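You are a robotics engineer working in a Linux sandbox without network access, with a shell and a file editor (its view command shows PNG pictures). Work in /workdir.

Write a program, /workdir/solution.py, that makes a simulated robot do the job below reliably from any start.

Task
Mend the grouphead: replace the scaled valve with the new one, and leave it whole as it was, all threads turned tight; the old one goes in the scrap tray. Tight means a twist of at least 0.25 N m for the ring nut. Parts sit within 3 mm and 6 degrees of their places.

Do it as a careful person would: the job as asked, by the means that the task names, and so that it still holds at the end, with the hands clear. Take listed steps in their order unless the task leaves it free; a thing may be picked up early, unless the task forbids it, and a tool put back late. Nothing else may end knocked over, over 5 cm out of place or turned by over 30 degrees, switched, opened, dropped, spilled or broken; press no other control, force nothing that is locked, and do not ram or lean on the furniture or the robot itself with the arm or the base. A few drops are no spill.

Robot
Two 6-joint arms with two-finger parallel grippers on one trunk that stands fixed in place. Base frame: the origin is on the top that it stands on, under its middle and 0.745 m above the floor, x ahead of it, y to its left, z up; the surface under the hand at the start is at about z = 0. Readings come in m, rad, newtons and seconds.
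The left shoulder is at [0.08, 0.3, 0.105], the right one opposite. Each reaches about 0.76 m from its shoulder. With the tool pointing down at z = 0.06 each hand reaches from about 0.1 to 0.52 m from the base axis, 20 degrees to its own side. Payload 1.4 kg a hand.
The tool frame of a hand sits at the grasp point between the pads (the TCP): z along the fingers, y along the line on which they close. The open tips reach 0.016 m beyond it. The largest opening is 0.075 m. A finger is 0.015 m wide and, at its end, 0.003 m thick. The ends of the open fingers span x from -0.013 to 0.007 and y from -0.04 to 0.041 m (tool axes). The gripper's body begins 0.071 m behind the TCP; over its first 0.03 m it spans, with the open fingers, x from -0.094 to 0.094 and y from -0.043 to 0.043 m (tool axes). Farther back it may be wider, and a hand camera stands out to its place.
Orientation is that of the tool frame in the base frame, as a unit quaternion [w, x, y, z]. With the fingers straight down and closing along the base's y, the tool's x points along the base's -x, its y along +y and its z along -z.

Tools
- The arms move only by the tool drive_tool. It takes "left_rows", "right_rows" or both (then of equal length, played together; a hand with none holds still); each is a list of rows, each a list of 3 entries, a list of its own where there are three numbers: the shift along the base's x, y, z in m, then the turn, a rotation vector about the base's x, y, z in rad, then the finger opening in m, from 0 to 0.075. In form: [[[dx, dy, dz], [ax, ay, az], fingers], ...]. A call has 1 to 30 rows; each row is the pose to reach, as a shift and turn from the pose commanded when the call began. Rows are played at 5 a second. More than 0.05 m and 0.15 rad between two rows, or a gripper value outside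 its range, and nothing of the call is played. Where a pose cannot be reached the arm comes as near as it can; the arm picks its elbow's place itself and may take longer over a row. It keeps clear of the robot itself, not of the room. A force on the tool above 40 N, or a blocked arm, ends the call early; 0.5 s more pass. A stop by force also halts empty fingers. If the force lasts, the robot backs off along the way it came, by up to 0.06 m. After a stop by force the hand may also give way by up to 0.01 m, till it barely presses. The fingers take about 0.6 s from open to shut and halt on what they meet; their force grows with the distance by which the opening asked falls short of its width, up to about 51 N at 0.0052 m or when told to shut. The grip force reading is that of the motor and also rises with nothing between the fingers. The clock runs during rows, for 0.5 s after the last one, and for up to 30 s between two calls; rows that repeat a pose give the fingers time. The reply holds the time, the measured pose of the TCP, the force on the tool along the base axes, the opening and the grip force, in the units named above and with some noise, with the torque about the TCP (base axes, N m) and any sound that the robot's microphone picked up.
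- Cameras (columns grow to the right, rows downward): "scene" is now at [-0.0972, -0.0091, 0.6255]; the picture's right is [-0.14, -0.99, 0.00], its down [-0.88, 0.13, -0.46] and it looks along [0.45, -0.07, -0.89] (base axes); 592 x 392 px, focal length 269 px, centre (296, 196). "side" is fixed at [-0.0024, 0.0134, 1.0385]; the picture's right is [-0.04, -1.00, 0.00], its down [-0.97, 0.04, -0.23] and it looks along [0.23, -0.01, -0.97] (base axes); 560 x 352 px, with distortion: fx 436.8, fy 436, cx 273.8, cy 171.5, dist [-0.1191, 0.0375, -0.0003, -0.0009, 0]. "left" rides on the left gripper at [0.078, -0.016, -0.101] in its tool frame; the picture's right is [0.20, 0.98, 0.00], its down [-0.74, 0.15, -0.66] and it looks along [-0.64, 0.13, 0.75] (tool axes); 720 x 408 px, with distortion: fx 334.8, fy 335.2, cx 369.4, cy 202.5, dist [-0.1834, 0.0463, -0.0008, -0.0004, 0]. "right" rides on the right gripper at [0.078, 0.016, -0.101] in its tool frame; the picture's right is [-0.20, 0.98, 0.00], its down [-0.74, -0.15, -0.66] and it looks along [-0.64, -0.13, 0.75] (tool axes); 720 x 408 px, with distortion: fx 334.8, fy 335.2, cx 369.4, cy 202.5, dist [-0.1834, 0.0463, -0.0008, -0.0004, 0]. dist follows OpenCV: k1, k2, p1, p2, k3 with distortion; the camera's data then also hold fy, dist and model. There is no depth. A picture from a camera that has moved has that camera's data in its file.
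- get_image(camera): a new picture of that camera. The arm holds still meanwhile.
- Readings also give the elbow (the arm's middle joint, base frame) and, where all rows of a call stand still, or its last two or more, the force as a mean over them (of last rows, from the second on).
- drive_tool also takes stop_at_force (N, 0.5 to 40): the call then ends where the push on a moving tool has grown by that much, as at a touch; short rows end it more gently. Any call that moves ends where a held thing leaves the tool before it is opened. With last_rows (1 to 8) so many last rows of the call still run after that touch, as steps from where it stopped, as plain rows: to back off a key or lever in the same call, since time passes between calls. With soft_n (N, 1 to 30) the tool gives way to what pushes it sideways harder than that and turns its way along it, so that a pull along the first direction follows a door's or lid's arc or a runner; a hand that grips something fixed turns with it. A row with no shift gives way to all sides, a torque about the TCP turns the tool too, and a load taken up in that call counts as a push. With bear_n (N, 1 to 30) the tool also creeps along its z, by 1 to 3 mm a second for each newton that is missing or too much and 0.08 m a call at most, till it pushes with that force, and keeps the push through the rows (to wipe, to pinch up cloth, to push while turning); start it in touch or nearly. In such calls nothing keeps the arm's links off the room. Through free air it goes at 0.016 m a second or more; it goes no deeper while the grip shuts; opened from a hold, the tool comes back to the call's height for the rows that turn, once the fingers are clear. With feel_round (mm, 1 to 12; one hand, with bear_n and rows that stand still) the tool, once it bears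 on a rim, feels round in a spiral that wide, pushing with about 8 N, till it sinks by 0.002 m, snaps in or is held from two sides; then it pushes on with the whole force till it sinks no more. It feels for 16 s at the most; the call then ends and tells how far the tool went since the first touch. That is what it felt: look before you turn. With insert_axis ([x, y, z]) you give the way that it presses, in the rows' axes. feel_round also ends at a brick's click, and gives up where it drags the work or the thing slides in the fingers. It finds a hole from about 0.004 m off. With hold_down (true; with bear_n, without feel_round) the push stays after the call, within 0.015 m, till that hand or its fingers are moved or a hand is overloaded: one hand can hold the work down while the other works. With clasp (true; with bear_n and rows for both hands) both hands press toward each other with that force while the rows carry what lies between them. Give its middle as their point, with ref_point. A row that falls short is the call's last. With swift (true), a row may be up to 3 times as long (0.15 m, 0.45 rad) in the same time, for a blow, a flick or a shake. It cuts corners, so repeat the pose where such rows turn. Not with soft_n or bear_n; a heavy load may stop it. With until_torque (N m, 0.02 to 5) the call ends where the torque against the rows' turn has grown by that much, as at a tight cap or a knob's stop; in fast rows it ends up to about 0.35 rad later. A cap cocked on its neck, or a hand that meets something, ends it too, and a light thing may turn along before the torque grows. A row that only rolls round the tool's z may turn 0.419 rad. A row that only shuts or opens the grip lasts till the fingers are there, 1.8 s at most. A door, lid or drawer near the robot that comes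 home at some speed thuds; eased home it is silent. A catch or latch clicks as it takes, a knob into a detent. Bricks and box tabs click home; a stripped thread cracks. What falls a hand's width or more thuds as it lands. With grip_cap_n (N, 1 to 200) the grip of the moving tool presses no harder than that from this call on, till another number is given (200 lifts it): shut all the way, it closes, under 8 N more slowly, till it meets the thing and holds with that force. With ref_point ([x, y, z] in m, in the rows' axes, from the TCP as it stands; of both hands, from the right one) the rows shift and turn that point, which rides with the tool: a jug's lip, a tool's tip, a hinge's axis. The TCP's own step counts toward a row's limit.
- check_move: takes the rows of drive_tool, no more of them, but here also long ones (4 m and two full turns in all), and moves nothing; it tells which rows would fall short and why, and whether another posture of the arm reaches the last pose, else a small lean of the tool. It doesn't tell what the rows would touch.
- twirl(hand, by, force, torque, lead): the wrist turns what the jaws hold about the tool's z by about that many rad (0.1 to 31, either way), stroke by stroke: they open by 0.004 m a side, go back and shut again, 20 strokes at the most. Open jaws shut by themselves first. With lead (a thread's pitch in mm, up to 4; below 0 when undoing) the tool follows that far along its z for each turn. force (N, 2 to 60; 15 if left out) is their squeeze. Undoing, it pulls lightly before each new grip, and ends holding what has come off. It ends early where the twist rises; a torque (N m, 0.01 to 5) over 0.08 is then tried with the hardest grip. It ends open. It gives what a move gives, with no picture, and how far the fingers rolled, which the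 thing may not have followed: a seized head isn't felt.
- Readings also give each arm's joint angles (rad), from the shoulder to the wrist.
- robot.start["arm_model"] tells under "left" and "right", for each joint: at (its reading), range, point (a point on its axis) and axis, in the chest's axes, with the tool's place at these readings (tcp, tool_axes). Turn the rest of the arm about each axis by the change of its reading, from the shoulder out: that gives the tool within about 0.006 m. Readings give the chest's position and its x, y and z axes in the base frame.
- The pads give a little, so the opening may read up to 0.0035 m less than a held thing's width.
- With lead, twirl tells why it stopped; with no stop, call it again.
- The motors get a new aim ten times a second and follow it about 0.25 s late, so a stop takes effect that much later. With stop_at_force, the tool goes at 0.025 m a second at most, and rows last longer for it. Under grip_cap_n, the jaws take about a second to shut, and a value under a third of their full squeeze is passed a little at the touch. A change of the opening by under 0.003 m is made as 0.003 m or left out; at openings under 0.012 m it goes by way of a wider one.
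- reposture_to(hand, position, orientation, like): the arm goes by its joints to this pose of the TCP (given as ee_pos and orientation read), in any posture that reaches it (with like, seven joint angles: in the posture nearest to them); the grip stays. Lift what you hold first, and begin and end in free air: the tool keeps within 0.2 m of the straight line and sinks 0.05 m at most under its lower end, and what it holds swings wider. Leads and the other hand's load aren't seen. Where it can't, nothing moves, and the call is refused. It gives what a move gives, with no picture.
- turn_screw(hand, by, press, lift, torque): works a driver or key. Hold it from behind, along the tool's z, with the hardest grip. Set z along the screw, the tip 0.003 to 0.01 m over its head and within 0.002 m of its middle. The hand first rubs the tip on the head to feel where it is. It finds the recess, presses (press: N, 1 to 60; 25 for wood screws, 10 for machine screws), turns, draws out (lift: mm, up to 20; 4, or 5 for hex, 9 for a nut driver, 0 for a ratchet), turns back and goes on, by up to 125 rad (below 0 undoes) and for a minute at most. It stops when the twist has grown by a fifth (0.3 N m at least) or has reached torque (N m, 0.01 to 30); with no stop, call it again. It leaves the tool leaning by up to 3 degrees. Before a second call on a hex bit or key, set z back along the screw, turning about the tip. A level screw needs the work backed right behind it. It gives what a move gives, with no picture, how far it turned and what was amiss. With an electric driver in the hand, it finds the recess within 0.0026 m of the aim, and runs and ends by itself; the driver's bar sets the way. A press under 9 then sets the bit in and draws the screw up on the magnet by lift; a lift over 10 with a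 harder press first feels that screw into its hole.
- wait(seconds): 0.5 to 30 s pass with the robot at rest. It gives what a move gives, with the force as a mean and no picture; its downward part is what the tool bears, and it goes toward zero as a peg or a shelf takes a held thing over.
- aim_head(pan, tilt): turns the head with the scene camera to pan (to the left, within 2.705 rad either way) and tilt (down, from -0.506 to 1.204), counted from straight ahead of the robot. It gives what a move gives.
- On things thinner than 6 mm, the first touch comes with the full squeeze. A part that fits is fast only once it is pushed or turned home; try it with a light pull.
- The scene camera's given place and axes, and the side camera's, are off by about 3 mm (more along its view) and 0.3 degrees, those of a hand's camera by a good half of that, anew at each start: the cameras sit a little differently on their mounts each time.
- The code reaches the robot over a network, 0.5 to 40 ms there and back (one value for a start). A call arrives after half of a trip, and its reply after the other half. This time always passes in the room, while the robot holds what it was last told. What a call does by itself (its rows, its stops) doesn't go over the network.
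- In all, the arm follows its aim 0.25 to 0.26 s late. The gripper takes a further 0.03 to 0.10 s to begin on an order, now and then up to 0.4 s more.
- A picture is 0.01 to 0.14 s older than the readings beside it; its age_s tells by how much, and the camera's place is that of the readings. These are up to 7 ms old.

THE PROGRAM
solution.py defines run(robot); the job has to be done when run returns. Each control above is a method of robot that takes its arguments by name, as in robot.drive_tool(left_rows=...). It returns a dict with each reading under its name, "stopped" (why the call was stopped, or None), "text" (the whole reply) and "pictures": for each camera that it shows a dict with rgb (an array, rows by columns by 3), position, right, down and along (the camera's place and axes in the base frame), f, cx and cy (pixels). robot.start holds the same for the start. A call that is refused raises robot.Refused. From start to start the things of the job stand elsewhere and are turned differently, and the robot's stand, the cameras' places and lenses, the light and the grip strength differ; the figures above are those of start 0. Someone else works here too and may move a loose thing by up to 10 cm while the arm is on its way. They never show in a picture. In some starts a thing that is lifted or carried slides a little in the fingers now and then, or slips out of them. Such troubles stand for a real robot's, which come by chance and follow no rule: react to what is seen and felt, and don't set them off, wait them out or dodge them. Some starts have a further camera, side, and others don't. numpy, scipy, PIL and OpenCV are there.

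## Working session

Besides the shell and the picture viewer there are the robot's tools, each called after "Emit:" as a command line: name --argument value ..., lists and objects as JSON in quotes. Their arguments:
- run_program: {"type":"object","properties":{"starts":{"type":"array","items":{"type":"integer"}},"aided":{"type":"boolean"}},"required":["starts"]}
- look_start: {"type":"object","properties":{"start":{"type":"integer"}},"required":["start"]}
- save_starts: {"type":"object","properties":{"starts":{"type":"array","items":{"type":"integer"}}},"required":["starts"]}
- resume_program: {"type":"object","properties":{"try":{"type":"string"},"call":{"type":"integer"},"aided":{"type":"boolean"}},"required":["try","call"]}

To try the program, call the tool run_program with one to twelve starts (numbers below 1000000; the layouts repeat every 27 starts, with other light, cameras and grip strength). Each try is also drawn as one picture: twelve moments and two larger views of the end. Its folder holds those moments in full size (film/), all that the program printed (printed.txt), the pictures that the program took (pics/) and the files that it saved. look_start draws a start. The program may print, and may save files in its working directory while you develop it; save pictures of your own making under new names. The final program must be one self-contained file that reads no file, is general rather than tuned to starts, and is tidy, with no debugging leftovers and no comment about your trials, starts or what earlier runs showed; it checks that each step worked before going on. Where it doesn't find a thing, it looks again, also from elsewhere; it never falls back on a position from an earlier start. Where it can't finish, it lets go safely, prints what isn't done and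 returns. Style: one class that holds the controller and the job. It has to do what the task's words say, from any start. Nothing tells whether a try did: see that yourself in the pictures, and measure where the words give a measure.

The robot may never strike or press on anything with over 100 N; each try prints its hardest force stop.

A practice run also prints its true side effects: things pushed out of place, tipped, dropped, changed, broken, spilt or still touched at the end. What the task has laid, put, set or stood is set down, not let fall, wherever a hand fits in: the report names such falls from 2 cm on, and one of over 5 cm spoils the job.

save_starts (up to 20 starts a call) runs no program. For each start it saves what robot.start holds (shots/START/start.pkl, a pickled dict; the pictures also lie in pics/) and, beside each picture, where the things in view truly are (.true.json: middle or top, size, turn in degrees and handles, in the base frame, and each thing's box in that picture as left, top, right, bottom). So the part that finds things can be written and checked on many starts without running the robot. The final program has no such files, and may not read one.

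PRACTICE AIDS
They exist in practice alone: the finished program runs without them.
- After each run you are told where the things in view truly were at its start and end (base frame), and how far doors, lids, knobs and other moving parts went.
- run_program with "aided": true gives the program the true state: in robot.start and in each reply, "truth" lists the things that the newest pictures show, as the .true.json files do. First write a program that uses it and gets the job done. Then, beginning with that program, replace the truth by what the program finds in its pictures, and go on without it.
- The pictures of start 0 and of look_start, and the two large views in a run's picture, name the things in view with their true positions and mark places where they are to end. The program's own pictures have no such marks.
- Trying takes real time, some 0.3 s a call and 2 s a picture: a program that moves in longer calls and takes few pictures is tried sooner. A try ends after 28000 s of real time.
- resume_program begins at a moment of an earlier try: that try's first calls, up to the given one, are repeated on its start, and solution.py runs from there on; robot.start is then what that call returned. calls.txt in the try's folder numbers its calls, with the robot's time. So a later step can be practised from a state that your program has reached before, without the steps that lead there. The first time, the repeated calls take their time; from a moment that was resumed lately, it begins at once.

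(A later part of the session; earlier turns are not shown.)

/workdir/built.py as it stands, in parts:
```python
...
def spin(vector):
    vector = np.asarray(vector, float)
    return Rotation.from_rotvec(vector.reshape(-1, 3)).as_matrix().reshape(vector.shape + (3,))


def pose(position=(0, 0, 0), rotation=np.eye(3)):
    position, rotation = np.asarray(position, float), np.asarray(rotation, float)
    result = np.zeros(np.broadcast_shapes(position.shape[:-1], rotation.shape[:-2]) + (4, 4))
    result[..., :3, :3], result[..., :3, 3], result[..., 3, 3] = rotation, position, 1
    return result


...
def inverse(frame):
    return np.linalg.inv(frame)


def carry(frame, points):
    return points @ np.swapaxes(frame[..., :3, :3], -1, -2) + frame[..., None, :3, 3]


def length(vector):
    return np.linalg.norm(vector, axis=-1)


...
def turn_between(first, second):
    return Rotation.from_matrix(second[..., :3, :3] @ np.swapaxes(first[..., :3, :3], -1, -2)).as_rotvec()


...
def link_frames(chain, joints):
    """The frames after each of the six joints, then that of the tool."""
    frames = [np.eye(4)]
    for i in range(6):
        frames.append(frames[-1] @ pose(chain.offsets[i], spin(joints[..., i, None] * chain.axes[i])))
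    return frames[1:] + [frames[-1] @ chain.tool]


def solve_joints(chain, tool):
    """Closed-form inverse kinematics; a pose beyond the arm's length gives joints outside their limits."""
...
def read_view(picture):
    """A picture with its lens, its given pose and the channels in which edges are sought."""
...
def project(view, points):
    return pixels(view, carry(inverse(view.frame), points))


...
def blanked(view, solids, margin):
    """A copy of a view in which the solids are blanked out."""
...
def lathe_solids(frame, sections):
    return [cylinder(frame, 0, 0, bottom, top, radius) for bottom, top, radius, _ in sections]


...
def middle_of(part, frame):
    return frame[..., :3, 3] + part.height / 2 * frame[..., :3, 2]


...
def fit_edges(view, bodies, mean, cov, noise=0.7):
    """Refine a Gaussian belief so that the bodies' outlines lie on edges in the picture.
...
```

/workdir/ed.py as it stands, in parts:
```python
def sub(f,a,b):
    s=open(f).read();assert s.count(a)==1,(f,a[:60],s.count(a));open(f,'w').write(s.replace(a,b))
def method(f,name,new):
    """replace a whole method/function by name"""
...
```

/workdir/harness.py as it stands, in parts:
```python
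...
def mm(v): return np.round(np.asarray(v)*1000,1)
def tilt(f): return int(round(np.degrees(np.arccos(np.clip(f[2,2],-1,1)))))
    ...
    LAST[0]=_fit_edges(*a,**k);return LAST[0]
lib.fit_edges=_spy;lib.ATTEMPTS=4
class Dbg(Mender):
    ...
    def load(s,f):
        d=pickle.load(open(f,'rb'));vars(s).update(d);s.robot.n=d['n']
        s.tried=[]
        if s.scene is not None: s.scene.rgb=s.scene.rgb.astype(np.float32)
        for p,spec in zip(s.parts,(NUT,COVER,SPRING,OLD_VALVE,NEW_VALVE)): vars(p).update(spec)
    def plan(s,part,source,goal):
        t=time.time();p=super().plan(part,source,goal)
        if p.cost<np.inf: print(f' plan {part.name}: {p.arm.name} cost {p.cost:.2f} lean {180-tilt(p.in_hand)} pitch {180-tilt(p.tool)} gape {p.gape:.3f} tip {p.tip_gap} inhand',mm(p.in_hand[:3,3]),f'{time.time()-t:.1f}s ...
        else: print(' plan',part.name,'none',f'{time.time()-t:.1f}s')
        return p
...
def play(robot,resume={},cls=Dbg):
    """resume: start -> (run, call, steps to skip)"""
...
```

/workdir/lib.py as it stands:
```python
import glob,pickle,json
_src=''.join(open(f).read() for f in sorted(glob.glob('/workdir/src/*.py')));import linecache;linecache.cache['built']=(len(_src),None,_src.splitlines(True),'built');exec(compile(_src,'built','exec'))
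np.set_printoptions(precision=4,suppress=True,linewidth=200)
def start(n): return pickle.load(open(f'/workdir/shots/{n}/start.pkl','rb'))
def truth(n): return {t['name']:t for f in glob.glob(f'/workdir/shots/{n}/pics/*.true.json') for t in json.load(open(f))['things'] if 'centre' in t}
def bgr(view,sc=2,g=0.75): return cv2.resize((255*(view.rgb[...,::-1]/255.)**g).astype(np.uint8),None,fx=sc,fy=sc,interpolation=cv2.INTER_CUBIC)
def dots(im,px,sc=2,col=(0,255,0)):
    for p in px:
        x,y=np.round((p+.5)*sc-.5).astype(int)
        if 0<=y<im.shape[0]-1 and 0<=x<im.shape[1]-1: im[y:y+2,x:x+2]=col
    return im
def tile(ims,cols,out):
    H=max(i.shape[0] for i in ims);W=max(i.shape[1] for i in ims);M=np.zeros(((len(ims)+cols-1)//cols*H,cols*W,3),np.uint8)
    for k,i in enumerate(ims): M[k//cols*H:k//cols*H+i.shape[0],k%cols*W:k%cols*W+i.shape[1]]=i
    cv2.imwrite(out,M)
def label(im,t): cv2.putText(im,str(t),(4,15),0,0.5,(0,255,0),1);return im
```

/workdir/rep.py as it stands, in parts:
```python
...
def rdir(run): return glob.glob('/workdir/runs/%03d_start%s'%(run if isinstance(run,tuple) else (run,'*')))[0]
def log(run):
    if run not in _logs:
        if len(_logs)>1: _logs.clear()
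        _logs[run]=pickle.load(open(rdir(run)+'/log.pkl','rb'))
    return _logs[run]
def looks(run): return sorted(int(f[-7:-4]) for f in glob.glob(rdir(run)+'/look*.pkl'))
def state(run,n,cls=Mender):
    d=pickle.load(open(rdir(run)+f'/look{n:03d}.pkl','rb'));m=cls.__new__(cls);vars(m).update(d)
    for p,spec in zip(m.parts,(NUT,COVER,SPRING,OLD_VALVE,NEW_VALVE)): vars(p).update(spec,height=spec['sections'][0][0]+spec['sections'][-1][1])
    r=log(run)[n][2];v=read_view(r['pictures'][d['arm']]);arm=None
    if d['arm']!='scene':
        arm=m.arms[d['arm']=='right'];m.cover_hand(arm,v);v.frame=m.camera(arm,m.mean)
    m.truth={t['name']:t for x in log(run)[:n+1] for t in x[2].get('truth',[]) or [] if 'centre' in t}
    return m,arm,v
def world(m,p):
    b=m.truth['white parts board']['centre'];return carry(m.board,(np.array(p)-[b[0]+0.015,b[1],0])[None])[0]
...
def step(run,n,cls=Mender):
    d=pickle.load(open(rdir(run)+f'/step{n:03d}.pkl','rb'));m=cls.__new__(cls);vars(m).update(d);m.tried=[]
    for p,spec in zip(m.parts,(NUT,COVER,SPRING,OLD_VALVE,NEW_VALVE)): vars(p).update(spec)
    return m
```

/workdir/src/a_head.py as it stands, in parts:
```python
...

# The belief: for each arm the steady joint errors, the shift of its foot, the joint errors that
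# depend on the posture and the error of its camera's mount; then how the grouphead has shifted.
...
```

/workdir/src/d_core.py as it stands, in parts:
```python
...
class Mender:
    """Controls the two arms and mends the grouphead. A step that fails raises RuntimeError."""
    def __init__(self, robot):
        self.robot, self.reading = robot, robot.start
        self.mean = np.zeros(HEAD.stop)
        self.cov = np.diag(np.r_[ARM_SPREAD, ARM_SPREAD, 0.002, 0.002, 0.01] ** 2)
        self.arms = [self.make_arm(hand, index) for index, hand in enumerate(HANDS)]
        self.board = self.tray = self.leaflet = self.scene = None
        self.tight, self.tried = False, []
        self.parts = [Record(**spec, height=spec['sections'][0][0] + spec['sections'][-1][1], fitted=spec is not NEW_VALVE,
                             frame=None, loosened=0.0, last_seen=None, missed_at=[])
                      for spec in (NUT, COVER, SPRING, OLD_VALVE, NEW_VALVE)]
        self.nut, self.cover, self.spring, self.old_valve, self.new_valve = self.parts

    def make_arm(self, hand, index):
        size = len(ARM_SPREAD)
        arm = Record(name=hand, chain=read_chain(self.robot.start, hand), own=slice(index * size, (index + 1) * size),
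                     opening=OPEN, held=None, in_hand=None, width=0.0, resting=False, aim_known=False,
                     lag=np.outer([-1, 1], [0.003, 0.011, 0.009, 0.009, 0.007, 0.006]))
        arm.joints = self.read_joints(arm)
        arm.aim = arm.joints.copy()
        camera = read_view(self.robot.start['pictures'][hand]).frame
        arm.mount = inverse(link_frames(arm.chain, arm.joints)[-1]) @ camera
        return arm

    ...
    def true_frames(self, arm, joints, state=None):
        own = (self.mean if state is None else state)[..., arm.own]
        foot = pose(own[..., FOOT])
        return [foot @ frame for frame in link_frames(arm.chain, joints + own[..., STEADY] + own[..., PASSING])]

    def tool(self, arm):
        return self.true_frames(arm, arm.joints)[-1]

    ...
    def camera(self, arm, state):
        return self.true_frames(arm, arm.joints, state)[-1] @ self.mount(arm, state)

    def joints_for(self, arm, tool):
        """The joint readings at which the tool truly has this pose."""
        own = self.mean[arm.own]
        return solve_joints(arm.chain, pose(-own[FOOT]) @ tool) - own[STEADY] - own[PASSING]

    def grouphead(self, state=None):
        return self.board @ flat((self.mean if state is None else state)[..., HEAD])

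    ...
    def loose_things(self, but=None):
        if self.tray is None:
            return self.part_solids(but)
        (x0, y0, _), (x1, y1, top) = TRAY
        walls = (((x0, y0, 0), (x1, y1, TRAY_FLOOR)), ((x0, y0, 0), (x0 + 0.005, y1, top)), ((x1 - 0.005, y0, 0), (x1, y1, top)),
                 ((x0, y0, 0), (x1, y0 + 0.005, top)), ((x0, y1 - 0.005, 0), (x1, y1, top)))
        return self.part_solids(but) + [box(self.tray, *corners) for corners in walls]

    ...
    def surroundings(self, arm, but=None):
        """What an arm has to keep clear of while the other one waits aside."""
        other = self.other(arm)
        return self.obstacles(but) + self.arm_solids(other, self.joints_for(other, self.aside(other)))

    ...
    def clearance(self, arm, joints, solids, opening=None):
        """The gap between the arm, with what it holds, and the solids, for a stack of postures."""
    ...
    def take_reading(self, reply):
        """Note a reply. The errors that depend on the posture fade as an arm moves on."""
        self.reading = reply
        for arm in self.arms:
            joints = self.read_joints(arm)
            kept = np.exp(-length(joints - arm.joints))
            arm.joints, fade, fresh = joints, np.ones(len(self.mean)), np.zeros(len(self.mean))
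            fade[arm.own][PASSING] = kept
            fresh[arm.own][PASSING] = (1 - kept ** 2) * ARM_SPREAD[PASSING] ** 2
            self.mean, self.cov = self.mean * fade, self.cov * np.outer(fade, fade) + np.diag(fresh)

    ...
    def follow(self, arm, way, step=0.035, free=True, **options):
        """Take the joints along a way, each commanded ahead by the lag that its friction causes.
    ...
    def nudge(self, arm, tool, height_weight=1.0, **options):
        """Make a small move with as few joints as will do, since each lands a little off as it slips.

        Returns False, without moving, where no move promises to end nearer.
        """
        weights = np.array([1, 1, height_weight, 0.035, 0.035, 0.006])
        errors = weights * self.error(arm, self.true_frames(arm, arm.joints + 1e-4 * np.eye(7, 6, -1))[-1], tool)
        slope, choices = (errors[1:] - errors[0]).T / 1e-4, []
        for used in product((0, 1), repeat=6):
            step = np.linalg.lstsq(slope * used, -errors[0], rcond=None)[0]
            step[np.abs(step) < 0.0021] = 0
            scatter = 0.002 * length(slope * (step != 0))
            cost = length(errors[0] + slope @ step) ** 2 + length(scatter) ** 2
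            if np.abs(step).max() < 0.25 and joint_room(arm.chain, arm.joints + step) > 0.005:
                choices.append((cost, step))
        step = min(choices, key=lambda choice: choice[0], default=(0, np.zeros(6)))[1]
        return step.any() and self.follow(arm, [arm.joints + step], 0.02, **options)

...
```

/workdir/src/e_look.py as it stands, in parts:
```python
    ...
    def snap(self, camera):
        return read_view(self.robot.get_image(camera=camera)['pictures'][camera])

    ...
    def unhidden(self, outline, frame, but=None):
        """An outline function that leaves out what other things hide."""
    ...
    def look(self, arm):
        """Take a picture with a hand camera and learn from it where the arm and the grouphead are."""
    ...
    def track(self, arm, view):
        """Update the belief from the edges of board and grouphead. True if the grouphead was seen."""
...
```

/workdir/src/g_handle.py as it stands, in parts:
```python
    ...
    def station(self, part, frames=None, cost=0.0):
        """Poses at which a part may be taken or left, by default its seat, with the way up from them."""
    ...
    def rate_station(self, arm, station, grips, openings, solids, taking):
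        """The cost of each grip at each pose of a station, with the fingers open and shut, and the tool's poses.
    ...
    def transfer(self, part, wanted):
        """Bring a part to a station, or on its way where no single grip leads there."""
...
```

View /workdir/tmp/a.png

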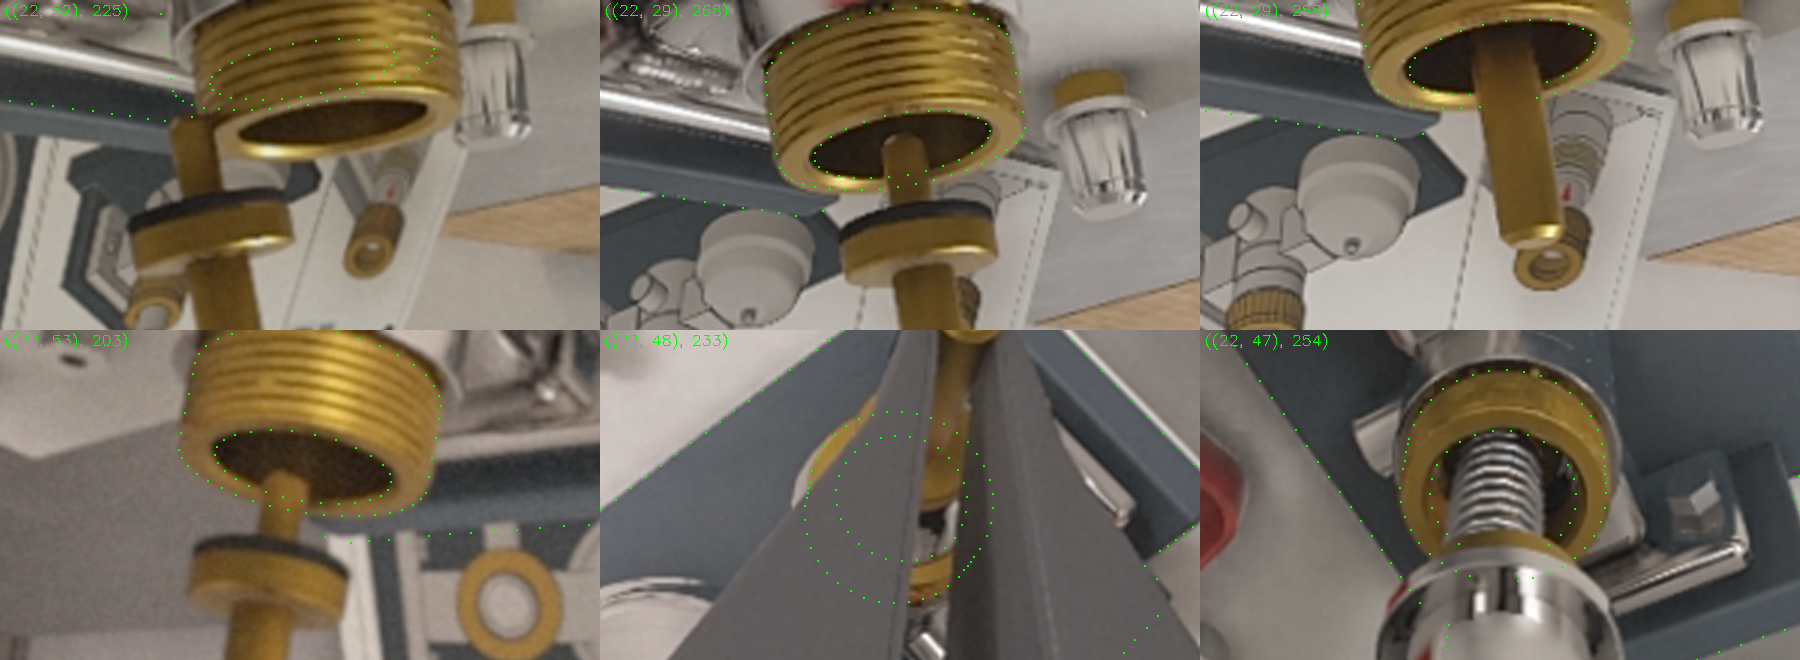

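```bash
cd /workdir; cat > t.py <<'E'
from rep import *
import lib
def prior(run,n):
    ns=looks(run);p=ns[ns.index(n)-1]
    m,arm,v=state(run,n);m0=state(run,p)[0]
    m.mean,m.cov=m0.mean.copy(),m0.cov.copy()
    for a,a0 in zip(m.arms,m0.arms): a.joints=a0.joints
    m.take_reading(m.reading)
    v.frame=m.camera(arm,m.mean);return m,arm,v
for run,n in (((22,52),225),((22,52),246),((22,29),268),((22,29),288),((22,53),203),((22,53),178),((22,53),172)):
    s,arm,view=prior(run,n)
    if arm.held is not None: view = blanked(view, lathe_solids(s.tool(arm) @ arm.in_hand, arm.held.sections), 0.002)
    bodies = [(lambda x: inverse(s.camera(arm, x)) @ s.board, s.unhidden(s.board_edges, s.board)),
              (lambda x: inverse(s.camera(arm, x)) @ s.grouphead(x), s.unhidden(s.grouphead_edges, s.grouphead()))]
    drift = np.zeros(len(s.mean));drift[arm.own][PASSING], drift[HEAD] = 0.001, (0.0003, 0.0003, 0.003)
    print(run,n)
    for doubt in (1,8,16,25):
        d=doubt*drift;d[HEAD]=min(doubt,8)*drift[HEAD]
        f=fit_edges(view,bodies,s.mean,s.cov+np.diag(d**2))
        e=arm.held and mm(middle_of(arm.held,s.true_frames(arm,arm.joints,f.mean)[-1]@arm.in_hand)-world(s,s.truth[arm.held.name]['centre']))
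        print('  ',doubt,f.found,f.count,'%.2f'%(f.found.sum()/max(1,f.count.sum())),'str %.3f'%((f.strength*f.count).sum()/max(1,f.count.sum())),'surprise %.1f'%f.surprise,e,mm(f.mean[HEAD]))
E
python t.py
```

```text
(22, 52) 225
   1 [ 3. 39.] [ 9 69] 0.54 str 0.151 surprise 1.7 [2.6 3.3 6.5] [-0.3 -0.  -4.5]
   8 [ 5. 41.] [ 9 69] 0.59 str 0.159 surprise 1.6 [2.9 1.9 7.2] [  1.1   0.6 -10.4]
   16 [ 5. 41.] [ 9 69] 0.59 str 0.162 surprise 1.4 [2.3 1.1 7.3] [  0.7   0.2 -20.8]
   25 [ 5. 40.] [ 9 70] 0.57 str 0.163 surprise 2.7 [3.5 0.9 8.4] [  0.6  -1.3 -15.4]
(22, 52) 246
   1 [ 1. 46.] [ 3 68] 0.66 str 0.171 surprise 1.8 [ 3.  -0.1  6.6] [  1.7   0.1 -18.1]
   8 [ 3. 43.] [ 4 68] 0.64 str 0.159 surprise 1.9 [ 2.3 -0.5  6.5] [  0.9  -0.8 -16.8]
   16 [ 3. 44.] [ 5 68] 0.64 str 0.156 surprise 1.8 [ 3.3 -0.3  6.3] [  1.8  -0.9 -18.3]
   25 [ 1. 45.] [ 5 68] 0.63 str 0.153 surprise 1.5 [3.2 0.6 6.2] [  1.5  -0.4 -14.5]
(22, 29) 268
   1 [11. 70.] [16 88] 0.78 str 0.231 surprise 2.4 [1.5 1.3 0.1] [0.3 0.1 4.7]
   8 [10. 72.] [16 88] 0.79 str 0.236 surprise 1.7 [ 1.8  2.  -0.1] [ 0.4  0.3 13.8]
   16 [10. 71.] [16 88] 0.78 str 0.236 surprise 1.2 [ 1.5  2.3 -0.2] [ 0.2  0.6 14.8]
   25 [10. 71.] [16 88] 0.78 str 0.236 surprise 0.9 [ 1.3  2.5 -0.2] [-0.   0.7 14.4]
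(22, 29) 288
   1 [ 7. 44.] [13 68] 0.63 str 0.194 surprise 1.3 None [0.2 0.1 2.9]
   8 [ 7. 47.] [13 68] 0.67 str 0.206 surprise 1.3 None [ 0.3  1.1 -2.1]
   16 [10. 48.] [14 68] 0.71 str 0.217 surprise 3.1 None [-4.7  2.9 12.4]
   25 [ 8. 48.] [14 68] 0.68 str 0.214 surprise 2.6 None [-3.5  2.4 17.6]
(22, 53) 203
   1 [36. 55.] [36 85] 0.75 str 0.223 surprise 2.8 [ 2.6 -3.8  0.6] [ 0.8 -0.5 -0.8]
   8 [36. 60.] [36 84] 0.80 str 0.243 surprise 2.7 [ 1.8 -4.   0.6] [ 0.1 -0.2 -9.4]
   16 [36. 59.] [36 85] 0.79 str 0.239 surprise 1.8 [ 1.5 -4.   0.6] [-0.1 -0.2 -9.8]
   25 [36. 59.] [36 85] 0.79 str 0.239 surprise 1.4 [ 1.3 -4.1  0.6] [-0.3 -0.2 -9.5]
(22, 53) 178
   1 [21. 17.] [38 18] 0.68 str 0.135 surprise 1.4 [3.5 3.2 5.2] [ 0.5 -0.  -2.5]
   8 [23. 17.] [38 19] 0.70 str 0.143 surprise 0.7 [5.6 4.4 8.7] [ 0.7  0.5 -8.2]
   16 [23. 17.] [40 19] 0.68 str 0.139 surprise 1.1 [ 8.   3.8 12.8] [  0.9   0.8 -11.8]
   25 [23. 17.] [40 19] 0.68 str 0.139 surprise 0.9 [ 8.2  3.5 13.4] [  1.    0.3 -10.8]
(22, 53) 172
   1 [25. 20.] [41 20] 0.74 str 0.164 surprise 3.4 [4.7 1.  6.5] [ 0.5 -0.1 -0.8]
   8 [25. 20.] [41 20] 0.74 str 0.164 surprise 1.7 [4.8 0.8 6.5] [ 0.5 -0.3 -2.4]
   16 [25. 19.] [43 19] 0.71 str 0.169 surprise 1.9 [ 9.7  2.4 14.5] [  0.8  -0.  -11.2]
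   25 [27. 19.] [44 19] 0.73 str 0.174 surprise 1.6 [10.2  3.  16.7] [  0.6  -0.2 -14.8]
```

```bash
cd /workdir; cat > t.py <<'E'
from rep import *
ims=[]
def draw(m,v,t):
    im=bgr(v,1.25)
    H=m.grouphead();e=m.unhidden(m.grouphead_edges,H)((inverse(H)@v.frame)[:3,3]);dots(im,project(v,carry(H,e[:,:3])),1.25)
    e=m.unhidden(m.board_edges,m.board)((inverse(m.board)@v.frame)[:3,3]);dots(im,project(v,carry(m.board,e[:,:3])),1.25,(0,0,255))
    ims.append(label(im,t))
for run,n in (((22,53),172),((22,52),225)):
    m,arm,v=state(run,n);draw(m,v,'believed')
    e=middle_of(arm.held,m.tool(arm)@arm.in_hand)-world(m,m.truth[arm.held.name]['centre']);m.mean[arm.own][FOOT]-=e;m.mean[HEAD]=0
    v.frame=m.camera(arm,m.mean);ok=m.track(arm,v);print(ok,LAST[0].found,LAST[0].count,LAST[0].strength);v.frame=m.camera(arm,m.mean);draw(m,v,'from truth')
    print(mm(middle_of(arm.held,m.tool(arm)@arm.in_hand)-world(m,m.truth[arm.held.name]['centre'])))
tile(ims,2,'tmp/a.png')
E
python t.py
```

```text
True [20. 18.] [39 19] [0.0865 0.2665]
[ 0.2 -0.4 -0.1]
True [ 3. 50.] [11 72] [0.0596 0.2234]
[1.  0.8 0.9]
```

View /workdir/tmp/a.png

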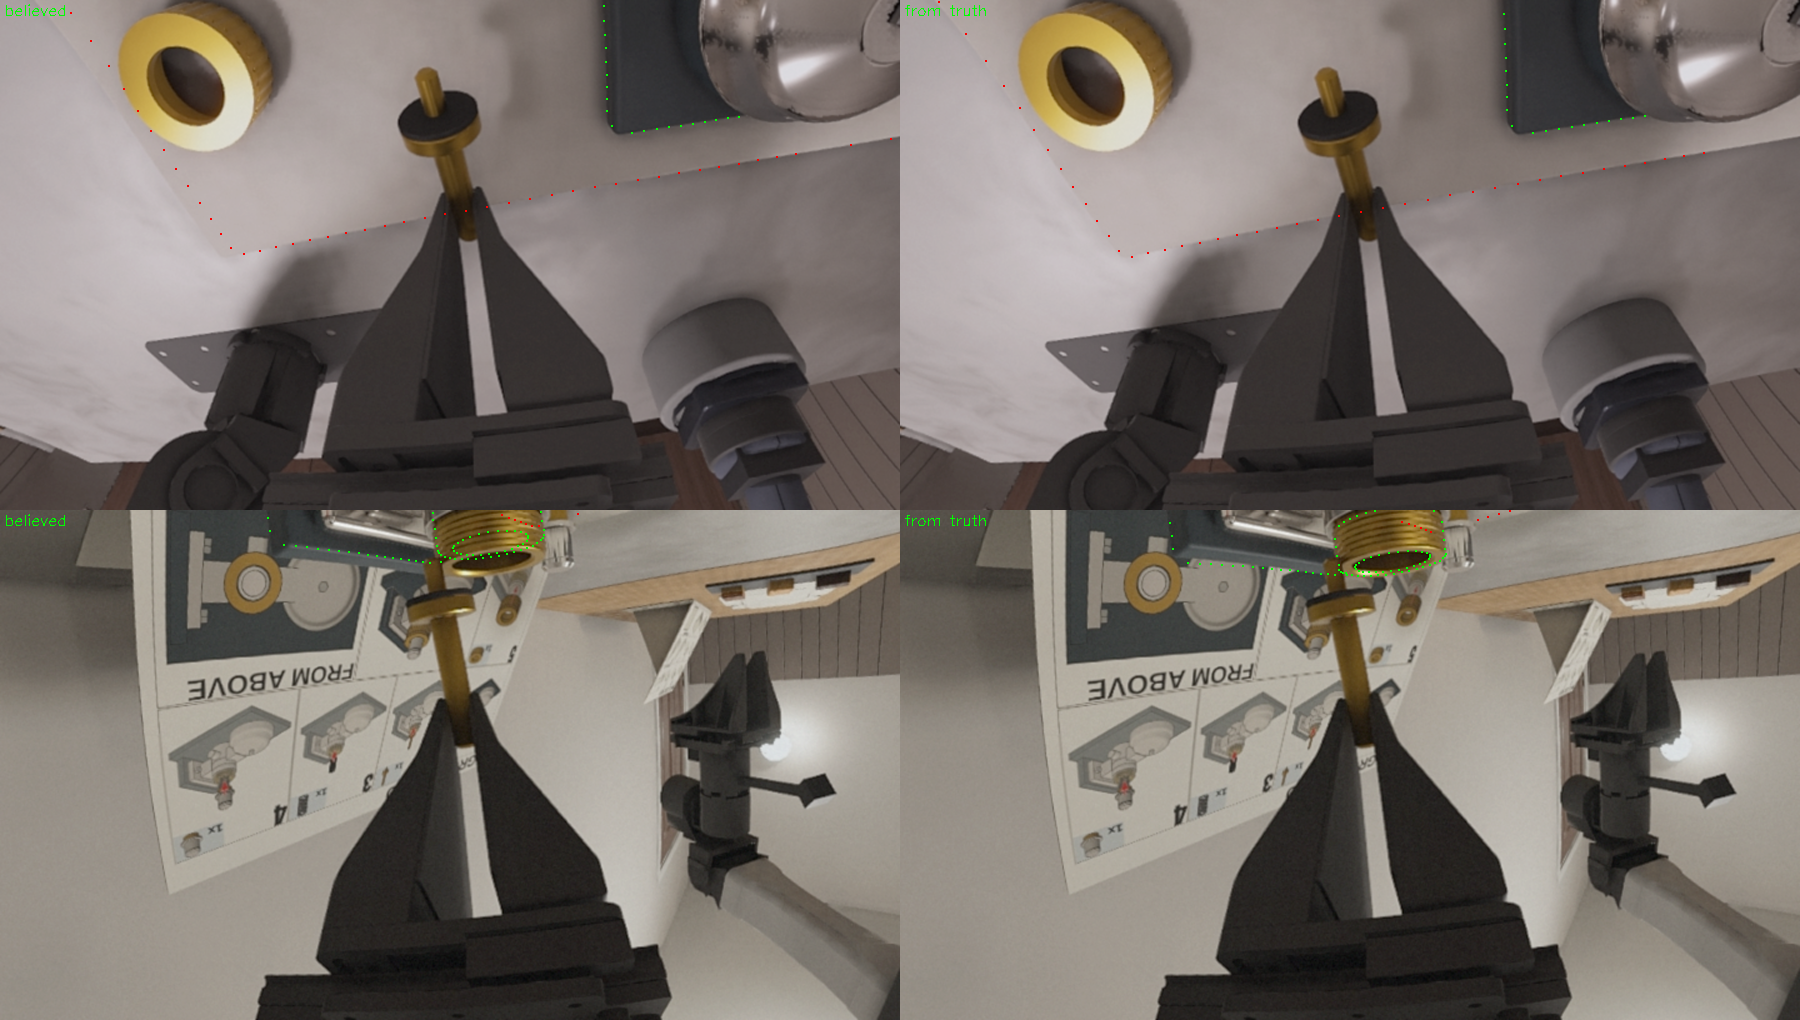

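```bash
cd /workdir; cat > t.py <<'E'
from rep import *
import sys
out={}
for S in map(int,sys.argv[2:]):
    run=(22,S);rows=[]
    for n in looks(run):
        d=pickle.load(open(rdir(run)+f'/look{n:03d}.pkl','rb'))
        if d['arm']=='scene': continue
        m,arm,v=state(run,n)
        sol=m.loose_things() if m.tray is not None else []
        sol=[s for p in m.parts if not p.fitted and p.frame is not None for s in lathe_solids(p.frame,p.sections)]
        if arm.held is not None: sol+=lathe_solids(m.tool(arm)@arm.in_hand,arm.held.sections)
        w=blanked(v,sol,0.004);C=v.frame
        h=m.truth['spare grouphead']['centre'];b=m.truth['white parts board']['centre']
        cam=lambda s: pose(C[:3,3]+s[...,:3],spin(s[...,3:6])@C[:3,:3])
        H=m.grouphead()
        bodies=[(lambda s: inverse(cam(s))@m.board,m.unhidden(m.board_edges,m.board)),(lambda s: inverse(cam(s))@H,m.unhidden(m.grouphead_edges,H))]
        f=fit_edges(w,bodies,np.zeros(6),np.diag([0.003]*3+[0.01]*3)**2)
        if f.found.sum()<60 or f.found.sum()<0.72*f.count.sum() or f.found[0]<20: continue
        info=np.linalg.inv(f.cov)-np.diag([0.003]*3+[0.01]*3)**0*np.diag(1/np.array([0.003]*3+[0.01]*3)**2)
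        rows.append(dict(n=n,arm=arm.name,q=arm.joints,lag=arm.aim-arm.joints,cam=cam(f.mean),info=info,held=arm.held is not None))
    out[S]=dict(rows=rows,arms={a.name:(a.chain,a.mount,m.mean[a.own]) for a in m.arms})
    print(S,len(rows),flush=True)
pickle.dump(out,open(sys.argv[1],'wb'))
E
(python t.py tmp/c1.pkl 27 29 30 37 40 45 > tmp/a.txt 2>&1 &  python t.py tmp/c2.pkl 47 48 50 51 52 53 > tmp/b.txt 2>&1; wait); cat tmp/a.txt tmp/b.txt | tr '\n' ';'
```

```text
27 42;29 39;30 42;37 45;40 42;45 42;47 44;48 55;50 54;51 26;52 21;53 41;
```

```bash
cd /workdir; cat > cal.py <<'E'
from lib import *
from scipy.optimize import least_squares
D={**pickle.load(open('tmp/c1.pkl','rb')),**pickle.load(open('tmp/c2.pkl','rb'))}
def torques(ch,q):
    F=link_frames(ch,q);P=[f[...,:3,3] for f in F]
    masses=[(1,1.47,(P[1]+P[2])/2),(2,0.98,(P[2]+P[3])/2),(3,0.47,P[4]),(4,0.4,P[5]),(5,0.75,carry(F[6],np.array([[-0.035,0,-0.095]]))[...,0,:])]
    T=[]
    for j in range(6):
        ax=F[j][...,:3,:3]@ch.axes[j]
        T.append(sum((np.cross(c-P[j],-9.81*m*Z)*ax).sum(-1) for k,m,c in masses if k>=j))
    return np.stack(T,-1)
def feats(kind,ch,q,lag):
    t=torques(ch,q)
    if kind=='sag': return [(t*np.eye(6)[j],0.01) for j in (1,2,3,4,5)]
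    if kind=='sign': return [(np.tanh(t/0.05)*np.eye(6)[j],0.01) for j in (1,2,3,4,5)]
    if kind=='lag': return [(np.tanh((lag)/0.003)*np.eye(6)[j],0.005) for j in range(6)]
    if kind=='scale': return [(q*np.eye(6)[j],0.02) for j in range(6)]
    if kind=='sincos': return [(f(q)*np.eye(6)[j],0.02) for j in range(6) for f in (np.sin,np.cos)]
def run(kinds,show=False):
    R=[];N=[];PAR=[]
    for S,d in D.items():
        for h,(ch,mount,own) in d['arms'].items():
            rows=[r for r in d['rows'] if r['arm']==h]
            if len(rows)<12: continue
            q=np.array([r['q'] for r in rows]);lag=np.array([r['lag'] for r in rows]);C=np.array([r['cam'] for r in rows])
            W=[]
            for r in rows:
                cov=np.linalg.inv(r['info']+1e-3*np.eye(6))+np.diag([0.0005]*3+[0.002]*3)**2;W.append(np.linalg.cholesky(np.linalg.inv(cov)).T)
            W=np.array(W);Fs=[f for k in kinds for f in feats(k,ch,q,lag)]
            sd=np.r_[[0.03]*6,0.007,0.007,0.003,0.0012,0.0012,0.0022,[0.004]*3,[s for _,s in Fs]]
            def res(x):
                x=x*sd;dq=x[:6]+sum(f*c for (f,_),c in zip(Fs,x[15:]))
                M=pose(x[6:9])@link_frames(ch,q+dq)[-1]@mount@pose(x[9:12],spin(x[12:15]))
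                e=np.c_[(M-C)[:,:3,3],turn_between(C,M)]
                return (W@e[...,None])[...,0],e
            s=least_squares(lambda x:np.r_[res(x)[0].ravel(),x],np.zeros(len(sd)),loss='soft_l1',f_scale=2)
            w,e=res(s.x);R.append(w);N.append(e);PAR.append((s.x*sd)[15:])
            if show: print(S,h,len(rows),'%.2f'%np.sqrt((w**2).mean()),(s.x*sd*1000)[:6].round(0),(s.x*sd*1000)[15:].round(1))
    R=np.vstack(R);N=np.vstack(N)
    print(kinds,'whitened rms %.2f'%np.sqrt((R**2).mean()),'mm',(np.sqrt((N**2).mean(0))*1000).round(2),'mean par',(np.mean(PAR,0)*1000).round(1))
if __name__=='__main__':
    for k in ([],['sag'],['sign'],['lag'],['scale'],['sincos'],['sag','sign'],['sag','lag']): run(k)
E
python cal.py
```

```text
[] whitened rms 1.39 mm [0.84 0.73 0.84 3.38 3.04 3.52] mean par []
['sag'] whitened rms 1.28 mm [0.82 0.78 0.74 2.87 2.68 3.49] mean par [ 0.8  3.5  4.5 -2.3  2.1]
['sign'] whitened rms 1.30 mm [0.78 0.67 0.83 3.32 2.98 2.95] mean par [ 0.1  0.2  1.5 -1.5 19.6]
['lag'] whitened rms 1.19 mm [0.65 0.64 0.78 3.29 2.94 2.43] mean par [-2.4 -0.4 -0.2 -0.1 -1.1 -1.6]
['scale'] whitened rms 1.20 mm [0.7  0.65 0.83 3.04 2.91 2.53] mean par [-2.3  1.2 -4.3 -4.7  0.  -2.1]
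['sincos'] whitened rms 1.15 mm [0.67 0.62 0.82 2.85 2.84 2.46] mean par [  2.7   6.5  -1.4 -11.8  14.8   2.7  -7.8   0.5   7.5   1.1  -2.7  -1. ]
['sag', 'sign'] whitened rms 1.19 mm [0.76 0.73 0.74 2.79 2.78 2.94] mean par [ 0.7  3.4  5.8  5.   0.4 -0.7 -1.4 -0.4 -1.9 19.6]
['sag', 'lag'] whitened rms 1.07 mm [0.65 0.67 0.68 2.71 2.62 2.44] mean par [ 0.8  4.   5.3 -2.7  0.7 -2.3 -0.8 -0.   0.1 -1.3 -1.5]
```

```bash
cd /workdir; cat > t.py <<'E'
from cal import *
run(['sag','lag'],True)
ch=D[27]['arms']['left'][0];print(ch.offsets,ch.axes,ch.tool)
q=np.vstack([[r['q'] for r in d['rows']] for d in D.values()]);t=torques(ch,q);print(t.mean(0),t.std(0))
a2=q[:,1];a3=a2+q[:,2];a4=a3+q[:,3]
B=np.c_[np.sin(a2),np.cos(a2),np.sin(a3),np.cos(a3),np.sin(a4),np.cos(a4),np.sin(a4)*np.sin(q[:,4]),np.cos(a4)*np.sin(q[:,4])]
for j in (1,2,3):
    c=np.linalg.lstsq(B,t[:,j],rcond=None)[0];print(j,c.round(2),(B@c-t[:,j]).std())
E
python t.py
```

```text
27 left 36 0.97 [ -2. -10.  -9. -16.   5. -13.] [ 1.1  1.4  7.6 -3.7  0.1 -2.5 -0.6 -0.6 -0.6 -2.4 -1.6]
29 left 34 0.89 [-24. -11. -27.  63. -50.  14.] [ 1.2  5.9  7.7 -0.7 -0.2 -2.9 -0.8  0.2  0.2 -1.2 -1.6]
30 left 39 0.90 [ 11.  -6. -26. -10.  37. -10.] [ 0.7  5.   4.  -5.1  1.1 -2.4 -0.9 -0.2 -0.2 -1.5 -1.3]
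37 left 16 1.07 [ -6.  -2. -48. -63.  -2.  29.] [ 0.7  8.3  7.5 -6.9 -0.1  0.1 -0.3  0.5  2.5 -1.6  0.7]
37 right 29 1.09 [ -2.  -5. -61.  46.   9.  20.] [ 1.  11.1  7.2 -2.5  0.4 -2.2 -0.4  0.9 -0.4 -2.  -3. ]
40 left 37 1.11 [  4.  -3. -63.  -0.  18.  12.] [ 0.2 11.1 -3.4 -8.7 -0.  -3.   0.7  0.7 -0.4 -1.  -1.9]
45 left 33 0.93 [  7. -13. -19.  43.  30.  29.] [ 0.9  3.7  6.4  0.5  1.1 -2.6 -0.8 -0.6 -0.9 -1.8 -2.3]
47 left 33 1.05 [  7.  -1.  59.  41.  24. -13.] [  0.4 -11.4   0.7  -3.2   1.2  -2.8  -0.3  -0.9  -0.4  -1.8  -2.1]
48 left 49 1.24 [-3. -8. 20. 65. 31. 18.] [ 1.1 -3.2 10.8 -3.2  2.  -4.1 -1.2  0.4  0.  -1.5 -0.8]
50 right 47 0.99 [-19.  -8. -22.  71. -36.  15.] [ 1.   4.5  4.1 -5.4  1.7 -2.1 -0.6 -0.3 -0.4 -1.3 -3.3]
51 left 16 0.89 [ -5.  -5. -38.  13.  -3.  21.] [ 0.7  7.9  4.   0.9 -0.1 -2.1 -1.9 -0.1  0.9 -0.7 -1. ]
52 left 16 0.82 [  0.  -2. -52.  -2.  21. -16.] [ 0.7  8.5  3.  -4.4  0.4 -1.  -1.8 -0.4  0.3  0.9 -1.2]
53 left 36 1.49 [  1. -12.  24.  21.  23. -19.] [ 1.  -1.   8.9  7.1  0.9 -2.5 -0.7  0.1  0.1 -1.3 -0.7]
['sag', 'lag'] whitened rms 1.07 mm [0.65 0.67 0.68 2.71 2.62 2.44] mean par [ 0.8  4.   5.3 -2.7  0.7 -2.3 -0.8 -0.   0.1 -1.3 -1.5]
[[ 0.0601  0.2999  0.064 ]
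 [ 0.02    0.      0.0409]
 [ 0.      0.      0.264 ]
 [-0.06    0.      0.2449]
 [ 0.      0.      0.074 ]
 [ 0.      0.     -0.    ]] [[ 0.  0. -1.]
 [ 0.  1.  0.]
 [ 0.  1.  0.]
 [ 0.  1. -0.]
 [-1.  0.  0.]
 [ 0.  1. -0.]] [[ 1.      0.     -0.      0.044 ]
 [-0.      0.     -1.     -0.1663]
 [-0.      1.      0.     -0.    ]
 [ 0.      0.      0.      1.    ]]
[ 0.      7.2259  5.301   0.1795  0.0098 -0.0005] [0.     2.0627 0.2145 0.2376 0.0951 0.0025]
1 [ 8.64 -0.    5.36 -1.31  1.53  0.27  0.01  0.05] 0.026200598142929146
2 [ 0.   -0.    5.36 -1.31  1.53  0.27  0.01  0.05] 0.02620059814292905
3 [ 0.   -0.    0.29 -0.07  1.53  0.27  0.01  0.05] 0.026200598142928976
```

```bash
cd /workdir; cp -r src old/src_022b; cat > t.py <<'E'
from ed import *
A='src/a_head.py';G='src/g_handle.py';F='src/f_find.py';D='src/d_core.py';H='src/h_job.py';E='src/e_look.py'
s=open(A).read();i=s.index('# The belief: for each arm')
open(A,'w').write(s[:i]+'''# The belief: for each arm the steady joint errors, the shift of its foot, the joint errors that pass
# with the posture, the error of its camera's mount and the joints' sag when the hand is held level;
# then how the grouphead has shifted. The links also trail their motors by the gears' play.
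STEADY, FOOT, PASSING, MOUNT, SAG = slice(0, 6), slice(6, 9), slice(9, 15), slice(15, 21), slice(21, 27)
ARM_MEAN = np.r_[np.zeros(21), 0, 0.001, 0.006, 0.008, 0, 0]
ARM_SPREAD = np.r_[[0.03] * 6, 0.007, 0.007, 0.003, [0.004] * 6, 0.0012, 0.0012, 0.0022, [0.002] * 3,
                   0, 0.003, 0.007, 0.005, 0, 0]
HEAD = slice(54, 57)
PLAY = np.array([0.0024, 0.0006, 0, 0, 0.0014, 0.0015])
''')
sub(D,"self.mean = np.zeros(HEAD.stop)","self.mean = np.r_[ARM_MEAN, ARM_MEAN, 0, 0, 0]")
sub(D,"resting=False, aim_known=False,\n","resting=False, aim_known=False, play=0 * PLAY,\n")
method(D,'true_frames','''
    def joint_errors(self, arm, joints, own):
        sag = own[..., SAG] * np.sin(joints[..., 1:4].sum(-1, keepdims=True))
        return own[..., STEADY] + own[..., PASSING] + sag + arm.play

    def true_frames(self, arm, joints, state=None):
        own = (self.mean if state is None else state)[..., arm.own]
        foot = pose(own[..., FOOT])
        return [foot @ frame for frame in link_frames(arm.chain, joints + self.joint_errors(arm, joints, own))]
''')
sub(D,"        return solve_joints(arm.chain, pose(-own[FOOT]) @ tool) - own[STEADY] - own[PASSING]\n",
"""        joints = solve_joints(arm.chain, pose(-own[FOOT]) @ tool)
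        return joints - self.joint_errors(arm, joints - own[STEADY], own)
""")
sub(D,"""            kept = np.exp(-length(joints - arm.joints))
""","""            kept = np.exp(-length(joints - arm.joints))
            arm.play = np.clip(arm.play + arm.joints - joints, -PLAY, PLAY)
""")
sub(D,"""        return step.any() and self.follow(""","""        step += np.sign(step) * PLAY + (step != 0) * arm.play
        return step.any() and self.follow(""")
sub(E,"""        if arm.held is not None:
            view = blanked(view, lathe_solids(self.tool(arm) @ arm.in_hand, arm.held.sections), 0.002)
""","""        for part in self.parts:
            frame = self.tool(arm) @ arm.in_hand if part is arm.held else part.frame
            if frame is not None and not part.fitted:
                view = blanked(view, lathe_solids(frame, part.sections), 0.002 if part is arm.held else 0.005)
""")
E
python t.py; cat > replay.py <<'E'
from rep import *
import sys,lib
def replay(run,tag):
    L=log(run);ns=set(looks(run));m=None;out=[]
    class R: start=L[0][2]
    m=Mender(R)
    for n,(name,k,r) in enumerate(L):
        if n and name!='get_image': m.take_reading(r)
        if n in ns:
            d=pickle.load(open(rdir(run)+f'/look{n:03d}.pkl','rb'))
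            if d['arm']=='scene': continue
            for a in ('board','tray','leaflet'): setattr(m,a,d[a])
            for p,p0 in zip(m.parts,d['parts']): p.frame,p.fitted,p.loosened=p0.frame,p0.fitted,p0.loosened
            for a,a0 in zip(m.arms,d['arms']): a.in_hand=a0.in_hand;a.held=None if a0.held is None else [p for p in m.parts if p.name==a0.held.name][0]
            arm=m.arms[d['arm']=='right'];m.snap=lambda c:read_view(r['pictures'][c])
            if 'stroke' in ''.join(x[0] for x in L[:0]): pass
            b=m.tool(arm);v=m.look(arm);a=m.tool(arm);f=LAST[0]
            tr={t['name']:t for x in L[:n+1] for t in x[2].get('truth',[]) or [] if 'centre' in t};m.truth=tr
            e=None if arm.held is None else middle_of(arm.held,a@arm.in_hand)-world(m,tr[arm.held.name]['centre'])
            out.append((run[1],n,(a-b)[:3,3],f.found.sum()/max(1,f.count.sum()),180-tilt(a),e,v.tracked))
    return out
tag=sys.argv[1]
if tag=='old': lib.PLAY[:]=0;lib.ARM_MEAN[:]=0;lib.ARM_SPREAD[SAG]=0
if tag=='sag': lib.PLAY[:]=0
if tag=='new3': lib.ARM_SPREAD[PASSING]=0.003
out=[x for S in (29,37,48,52,53,50) for x in replay((22,S),tag)[4:]]
J=np.array([x[2] for x in out]);print(tag,'jump rms',mm(np.sqrt((J**2).mean(0))),'median',mm(np.median(length(J))),'share',np.mean([x[3] for x in out]).round(3),'tracked',np.mean([x[6] for x in out]).round(3))
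E_=np.array([x[5] for x in out if x[5] is not None and length(x[5])<0.015]);print(' held err rms',mm(np.sqrt((E_**2).mean(0))),len(E_))
for x in out:
    if x[4]>50 or x[:2] in((53,172),(53,178)): print('  ',x[0],x[1],mm(x[2]),round(x[3],2),x[4],x[5] is not None and mm(x[5]),x[6])
E
(python replay.py old > tmp/a.txt 2>&1 &  python replay.py new > tmp/b.txt 2>&1; wait); cat tmp/a.txt tmp/b.txt
```

```text
old jump rms [1.2 1.2 1.2] median 1.4 share 0.895 tracked 0.883
 held err rms [1.4 1.5 2.4] 51
   29 268 [-0.1 -0.8 -3.7] 0.78 55 [1.5 1.3 0.1] True
   29 288 [-0.7 -0.1 -2.2] 0.68 59 False True
   48 206 [ 0.2  2.1 -1. ] 0.88 56 [-15.6 -17.2 -11.1] True
   48 233 [ 0.4  1.3 -0.9] 0.85 63 [ 1.1 -0.9  0.5] True
   48 248 [-0.7 -0.5 -0.7] 0.74 65 False True
   52 225 [0. 0. 0.] 0.53 62 [0.4 5.3 7.6] False
   52 246 [ 0.8 -1.8  0.2] 0.63 64 [1.5 0.6 6.4] True
   52 267 [-3. -1.  1.] 0.63 63 [1.7 5.7 6.2] True
   53 172 [ 6.5 -1.6 -1.9] 0.74 1 [4.7 1.  6.5] True
   53 178 [ 0.9 -1.3 -2.1] 0.68 9 [3.5 3.2 5.2] True
   53 203 [-1.4 -1.1 -0. ] 0.75 55 [ 2.5 -3.8  0.6] True
   53 218 [ 0.1  0.5 -0.3] 0.74 56 False True
new jump rms [1.  1.  1.1] median 1.1 share 0.895 tracked 0.883
 held err rms [1.5 1.3 1.9] 51
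   29 268 [-0.3  1.4  0.4] 0.78 55 [1.4 1.  0.1] True
   29 288 [-0.8  0.7  0.3] 0.68 59 False True
   48 206 [-0.1  3.5 -1.7] 0.88 56 [-15.6 -17.1 -11.1] True
   48 233 [ 0.4  1.3 -1.3] 0.85 63 [ 1.  -0.8  0.6] True
   48 248 [-0.5 -0.2 -0.6] 0.74 65 False True
   52 225 [ 2.4 -0.4  0.3] 0.72 61 [1.9 1.6 1.5] True
   52 246 [0.2 0.8 0.5] 0.7 63 [ 1.1 -0.2  0.8] True
   52 267 [-1.   0.6  0.2] 0.7 62 [ 4.   5.  -0.2] True
   53 172 [ 6.  -2.1 -2.2] 0.72 1 [4.9 1.  6.4] True
   53 178 [ 2.3 -1.3 -1.5] 0.69 9 [3.4 3.3 5.1] True
   53 203 [-0.3 -0.9  0.1] 0.75 54 [ 2.4 -3.7  0.7] True
   53 218 [0.4 0.5 0.1] 0.74 56 False True
```

```bash
cd /workdir; cat > solution.py <<'E'
import sys;sys.path.insert(0,'/workdir')
from harness import *
def run(robot): play(robot)
E
sed -i 's/lib.ATTEMPTS=4/lib.ATTEMPTS=5/' harness.py
cat > t.py <<'E'
from rep import *
import re,sys
class P(Dbg):
    def take(s,part,source,plan):
        a=plan.arm;a.held,a.in_hand,a.width=part,plan.in_hand,plan.width;part.frame=None
    def leave(s,arm,goal):
        part=arm.held
        cost,tools=s.rate_station(arm,goal,ROUND@inverse(arm.in_hand),(arm.width+RELEASE,arm.width),s.surroundings(arm),False)
        i=np.unravel_index(cost.argmin(),cost.shape);part.frame=goal.frames[i[0]];part.fitted=goal.seat;arm.held=None
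        q=s.joints_for(arm,tools[i])
        print('   leave cost %.2f'%cost.min(),'seat' if goal.seat else mm(middle_of(part,part.frame)),tilt(part.frame),'q',q.round(2),'gap',mm(s.clearance(arm,q,s.surroundings(arm,but=part),0.03)))
for S in map(int,sys.argv[1:]):
    L=open(rdir((22,S))+'/dbg.txt').read();n=int(re.search(r'== step (\d+) put_in new valve',L).group(1))
    m=step((22,S),n,P);print('###',S,mm(middle_of(m.new_valve,m.new_valve.frame)),tilt(m.new_valve.frame))
    z=np.zeros(6);m.mean=np.r_[m.mean[:21],z,m.mean[21:42],z,m.mean[42:]]
    for i,a in enumerate(m.arms): a.own=slice(27*i,27*i+27);a.play=0*PLAY
    for k in range(3):
        try: m.transfer(m.new_valve,m.station(m.new_valve))
        except RuntimeError as e: print(e);break
        if m.new_valve.fitted: break
E
(python t.py 29 48 51 > tmp/a.txt 2>&1 &  python t.py 52 53 27 > tmp/b.txt 2>&1; wait); cat tmp/a.txt tmp/b.txt
```

```text
### 29 [412.9 -52.3  17.7] 115
 plan new valve none 0.7s
 plan new valve: right cost 4.11 lean 61 pitch 38 gape 0.038 tip 0.0015 inhand [-46.6   0.   41.8] 5.7s
 plan new valve: right cost 7.02 lean 124 pitch 9 gape 0.038 tip 0.005 inhand [ 45.    0.  -16.1] 2.1s
   leave cost 5.27 [ 327.8 -187.7    9. ] 99 q [ 0.35  0.13  2.12  0.79  1.17 -1.12] gap 1.0
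 plan new valve: left cost 3.19 lean 66 pitch 33 gape 0.038 tip 0.005 inhand [-48.  -0.  40.] 0.9s
   leave cost 1.10 seat 0 q [-0.01  0.24  2.19  1.08  0.5   1.08] gap 5.6
### 48 [ 383.  -195.7    8.9] 99
 plan new valve: left cost 3.30 lean 61 pitch 38 gape 0.038 tip 0.0015 inhand [-46.6   0.   41.8] 1.2s
   leave cost 0.87 seat 0 q [-0.02  0.34  1.96  1.11  0.51  1.17] gap 10.1
### 51 [358.6 -68.1  20.8] 100
 plan new valve: left cost 3.53 lean 66 pitch 34 gape 0.038 tip 0.005 inhand [-48.   -0.   40.7] 1.1s
   leave cost 1.09 seat 0 q [0.17 0.39 1.98 1.15 0.45 1.11] gap 5.9
### 52 [ 413.1 -141.2   17.5] 115
 plan new valve none 0.7s
 plan new valve: left cost 3.83 lean 66 pitch 33 gape 0.038 tip 0.005 inhand [-48.  -0.  40.] 4.2s
 plan new valve: right cost 7.34 lean 112 pitch 3 gape 0.038 tip 0.005 inhand [48.2  0.  -7. ] 3.2s
   leave cost 5.62 [208.4 195.8  21. ] 99 q [ 1.3   0.86  0.97  1.22  1.26 -1.88] gap -1.6
 plan new valve: left cost 3.31 lean 66 pitch 33 gape 0.038 tip 0.005 inhand [-48.  -0.  40.] 1.2s
   leave cost 1.12 seat 0 q [0.15 0.41 1.95 1.2  0.43 1.12] gap 5.6
### 53 [ 248.9 -321.8    9.4] 100
 plan new valve: right cost 9.59 lean 78 pitch 24 gape 0.038 tip 0.005 inhand [49.6  0.  26.9] 2.3s
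   leave cost 6.54 seat 0 q [ 1.29  0.05  2.39 -0.37  2.64  0.39] gap 2.9
### 27 [301.3 -78.   42.8] 0
 plan new valve: left cost 0.45 lean 10 pitch 11 gape 0.038 tip None inhand [10.4 -0.  57.1] 0.6s
   leave cost 0.38 seat 0 q [ 0.62  0.11  1.72  1.15  1.55 -0.06] gap 4.1
```

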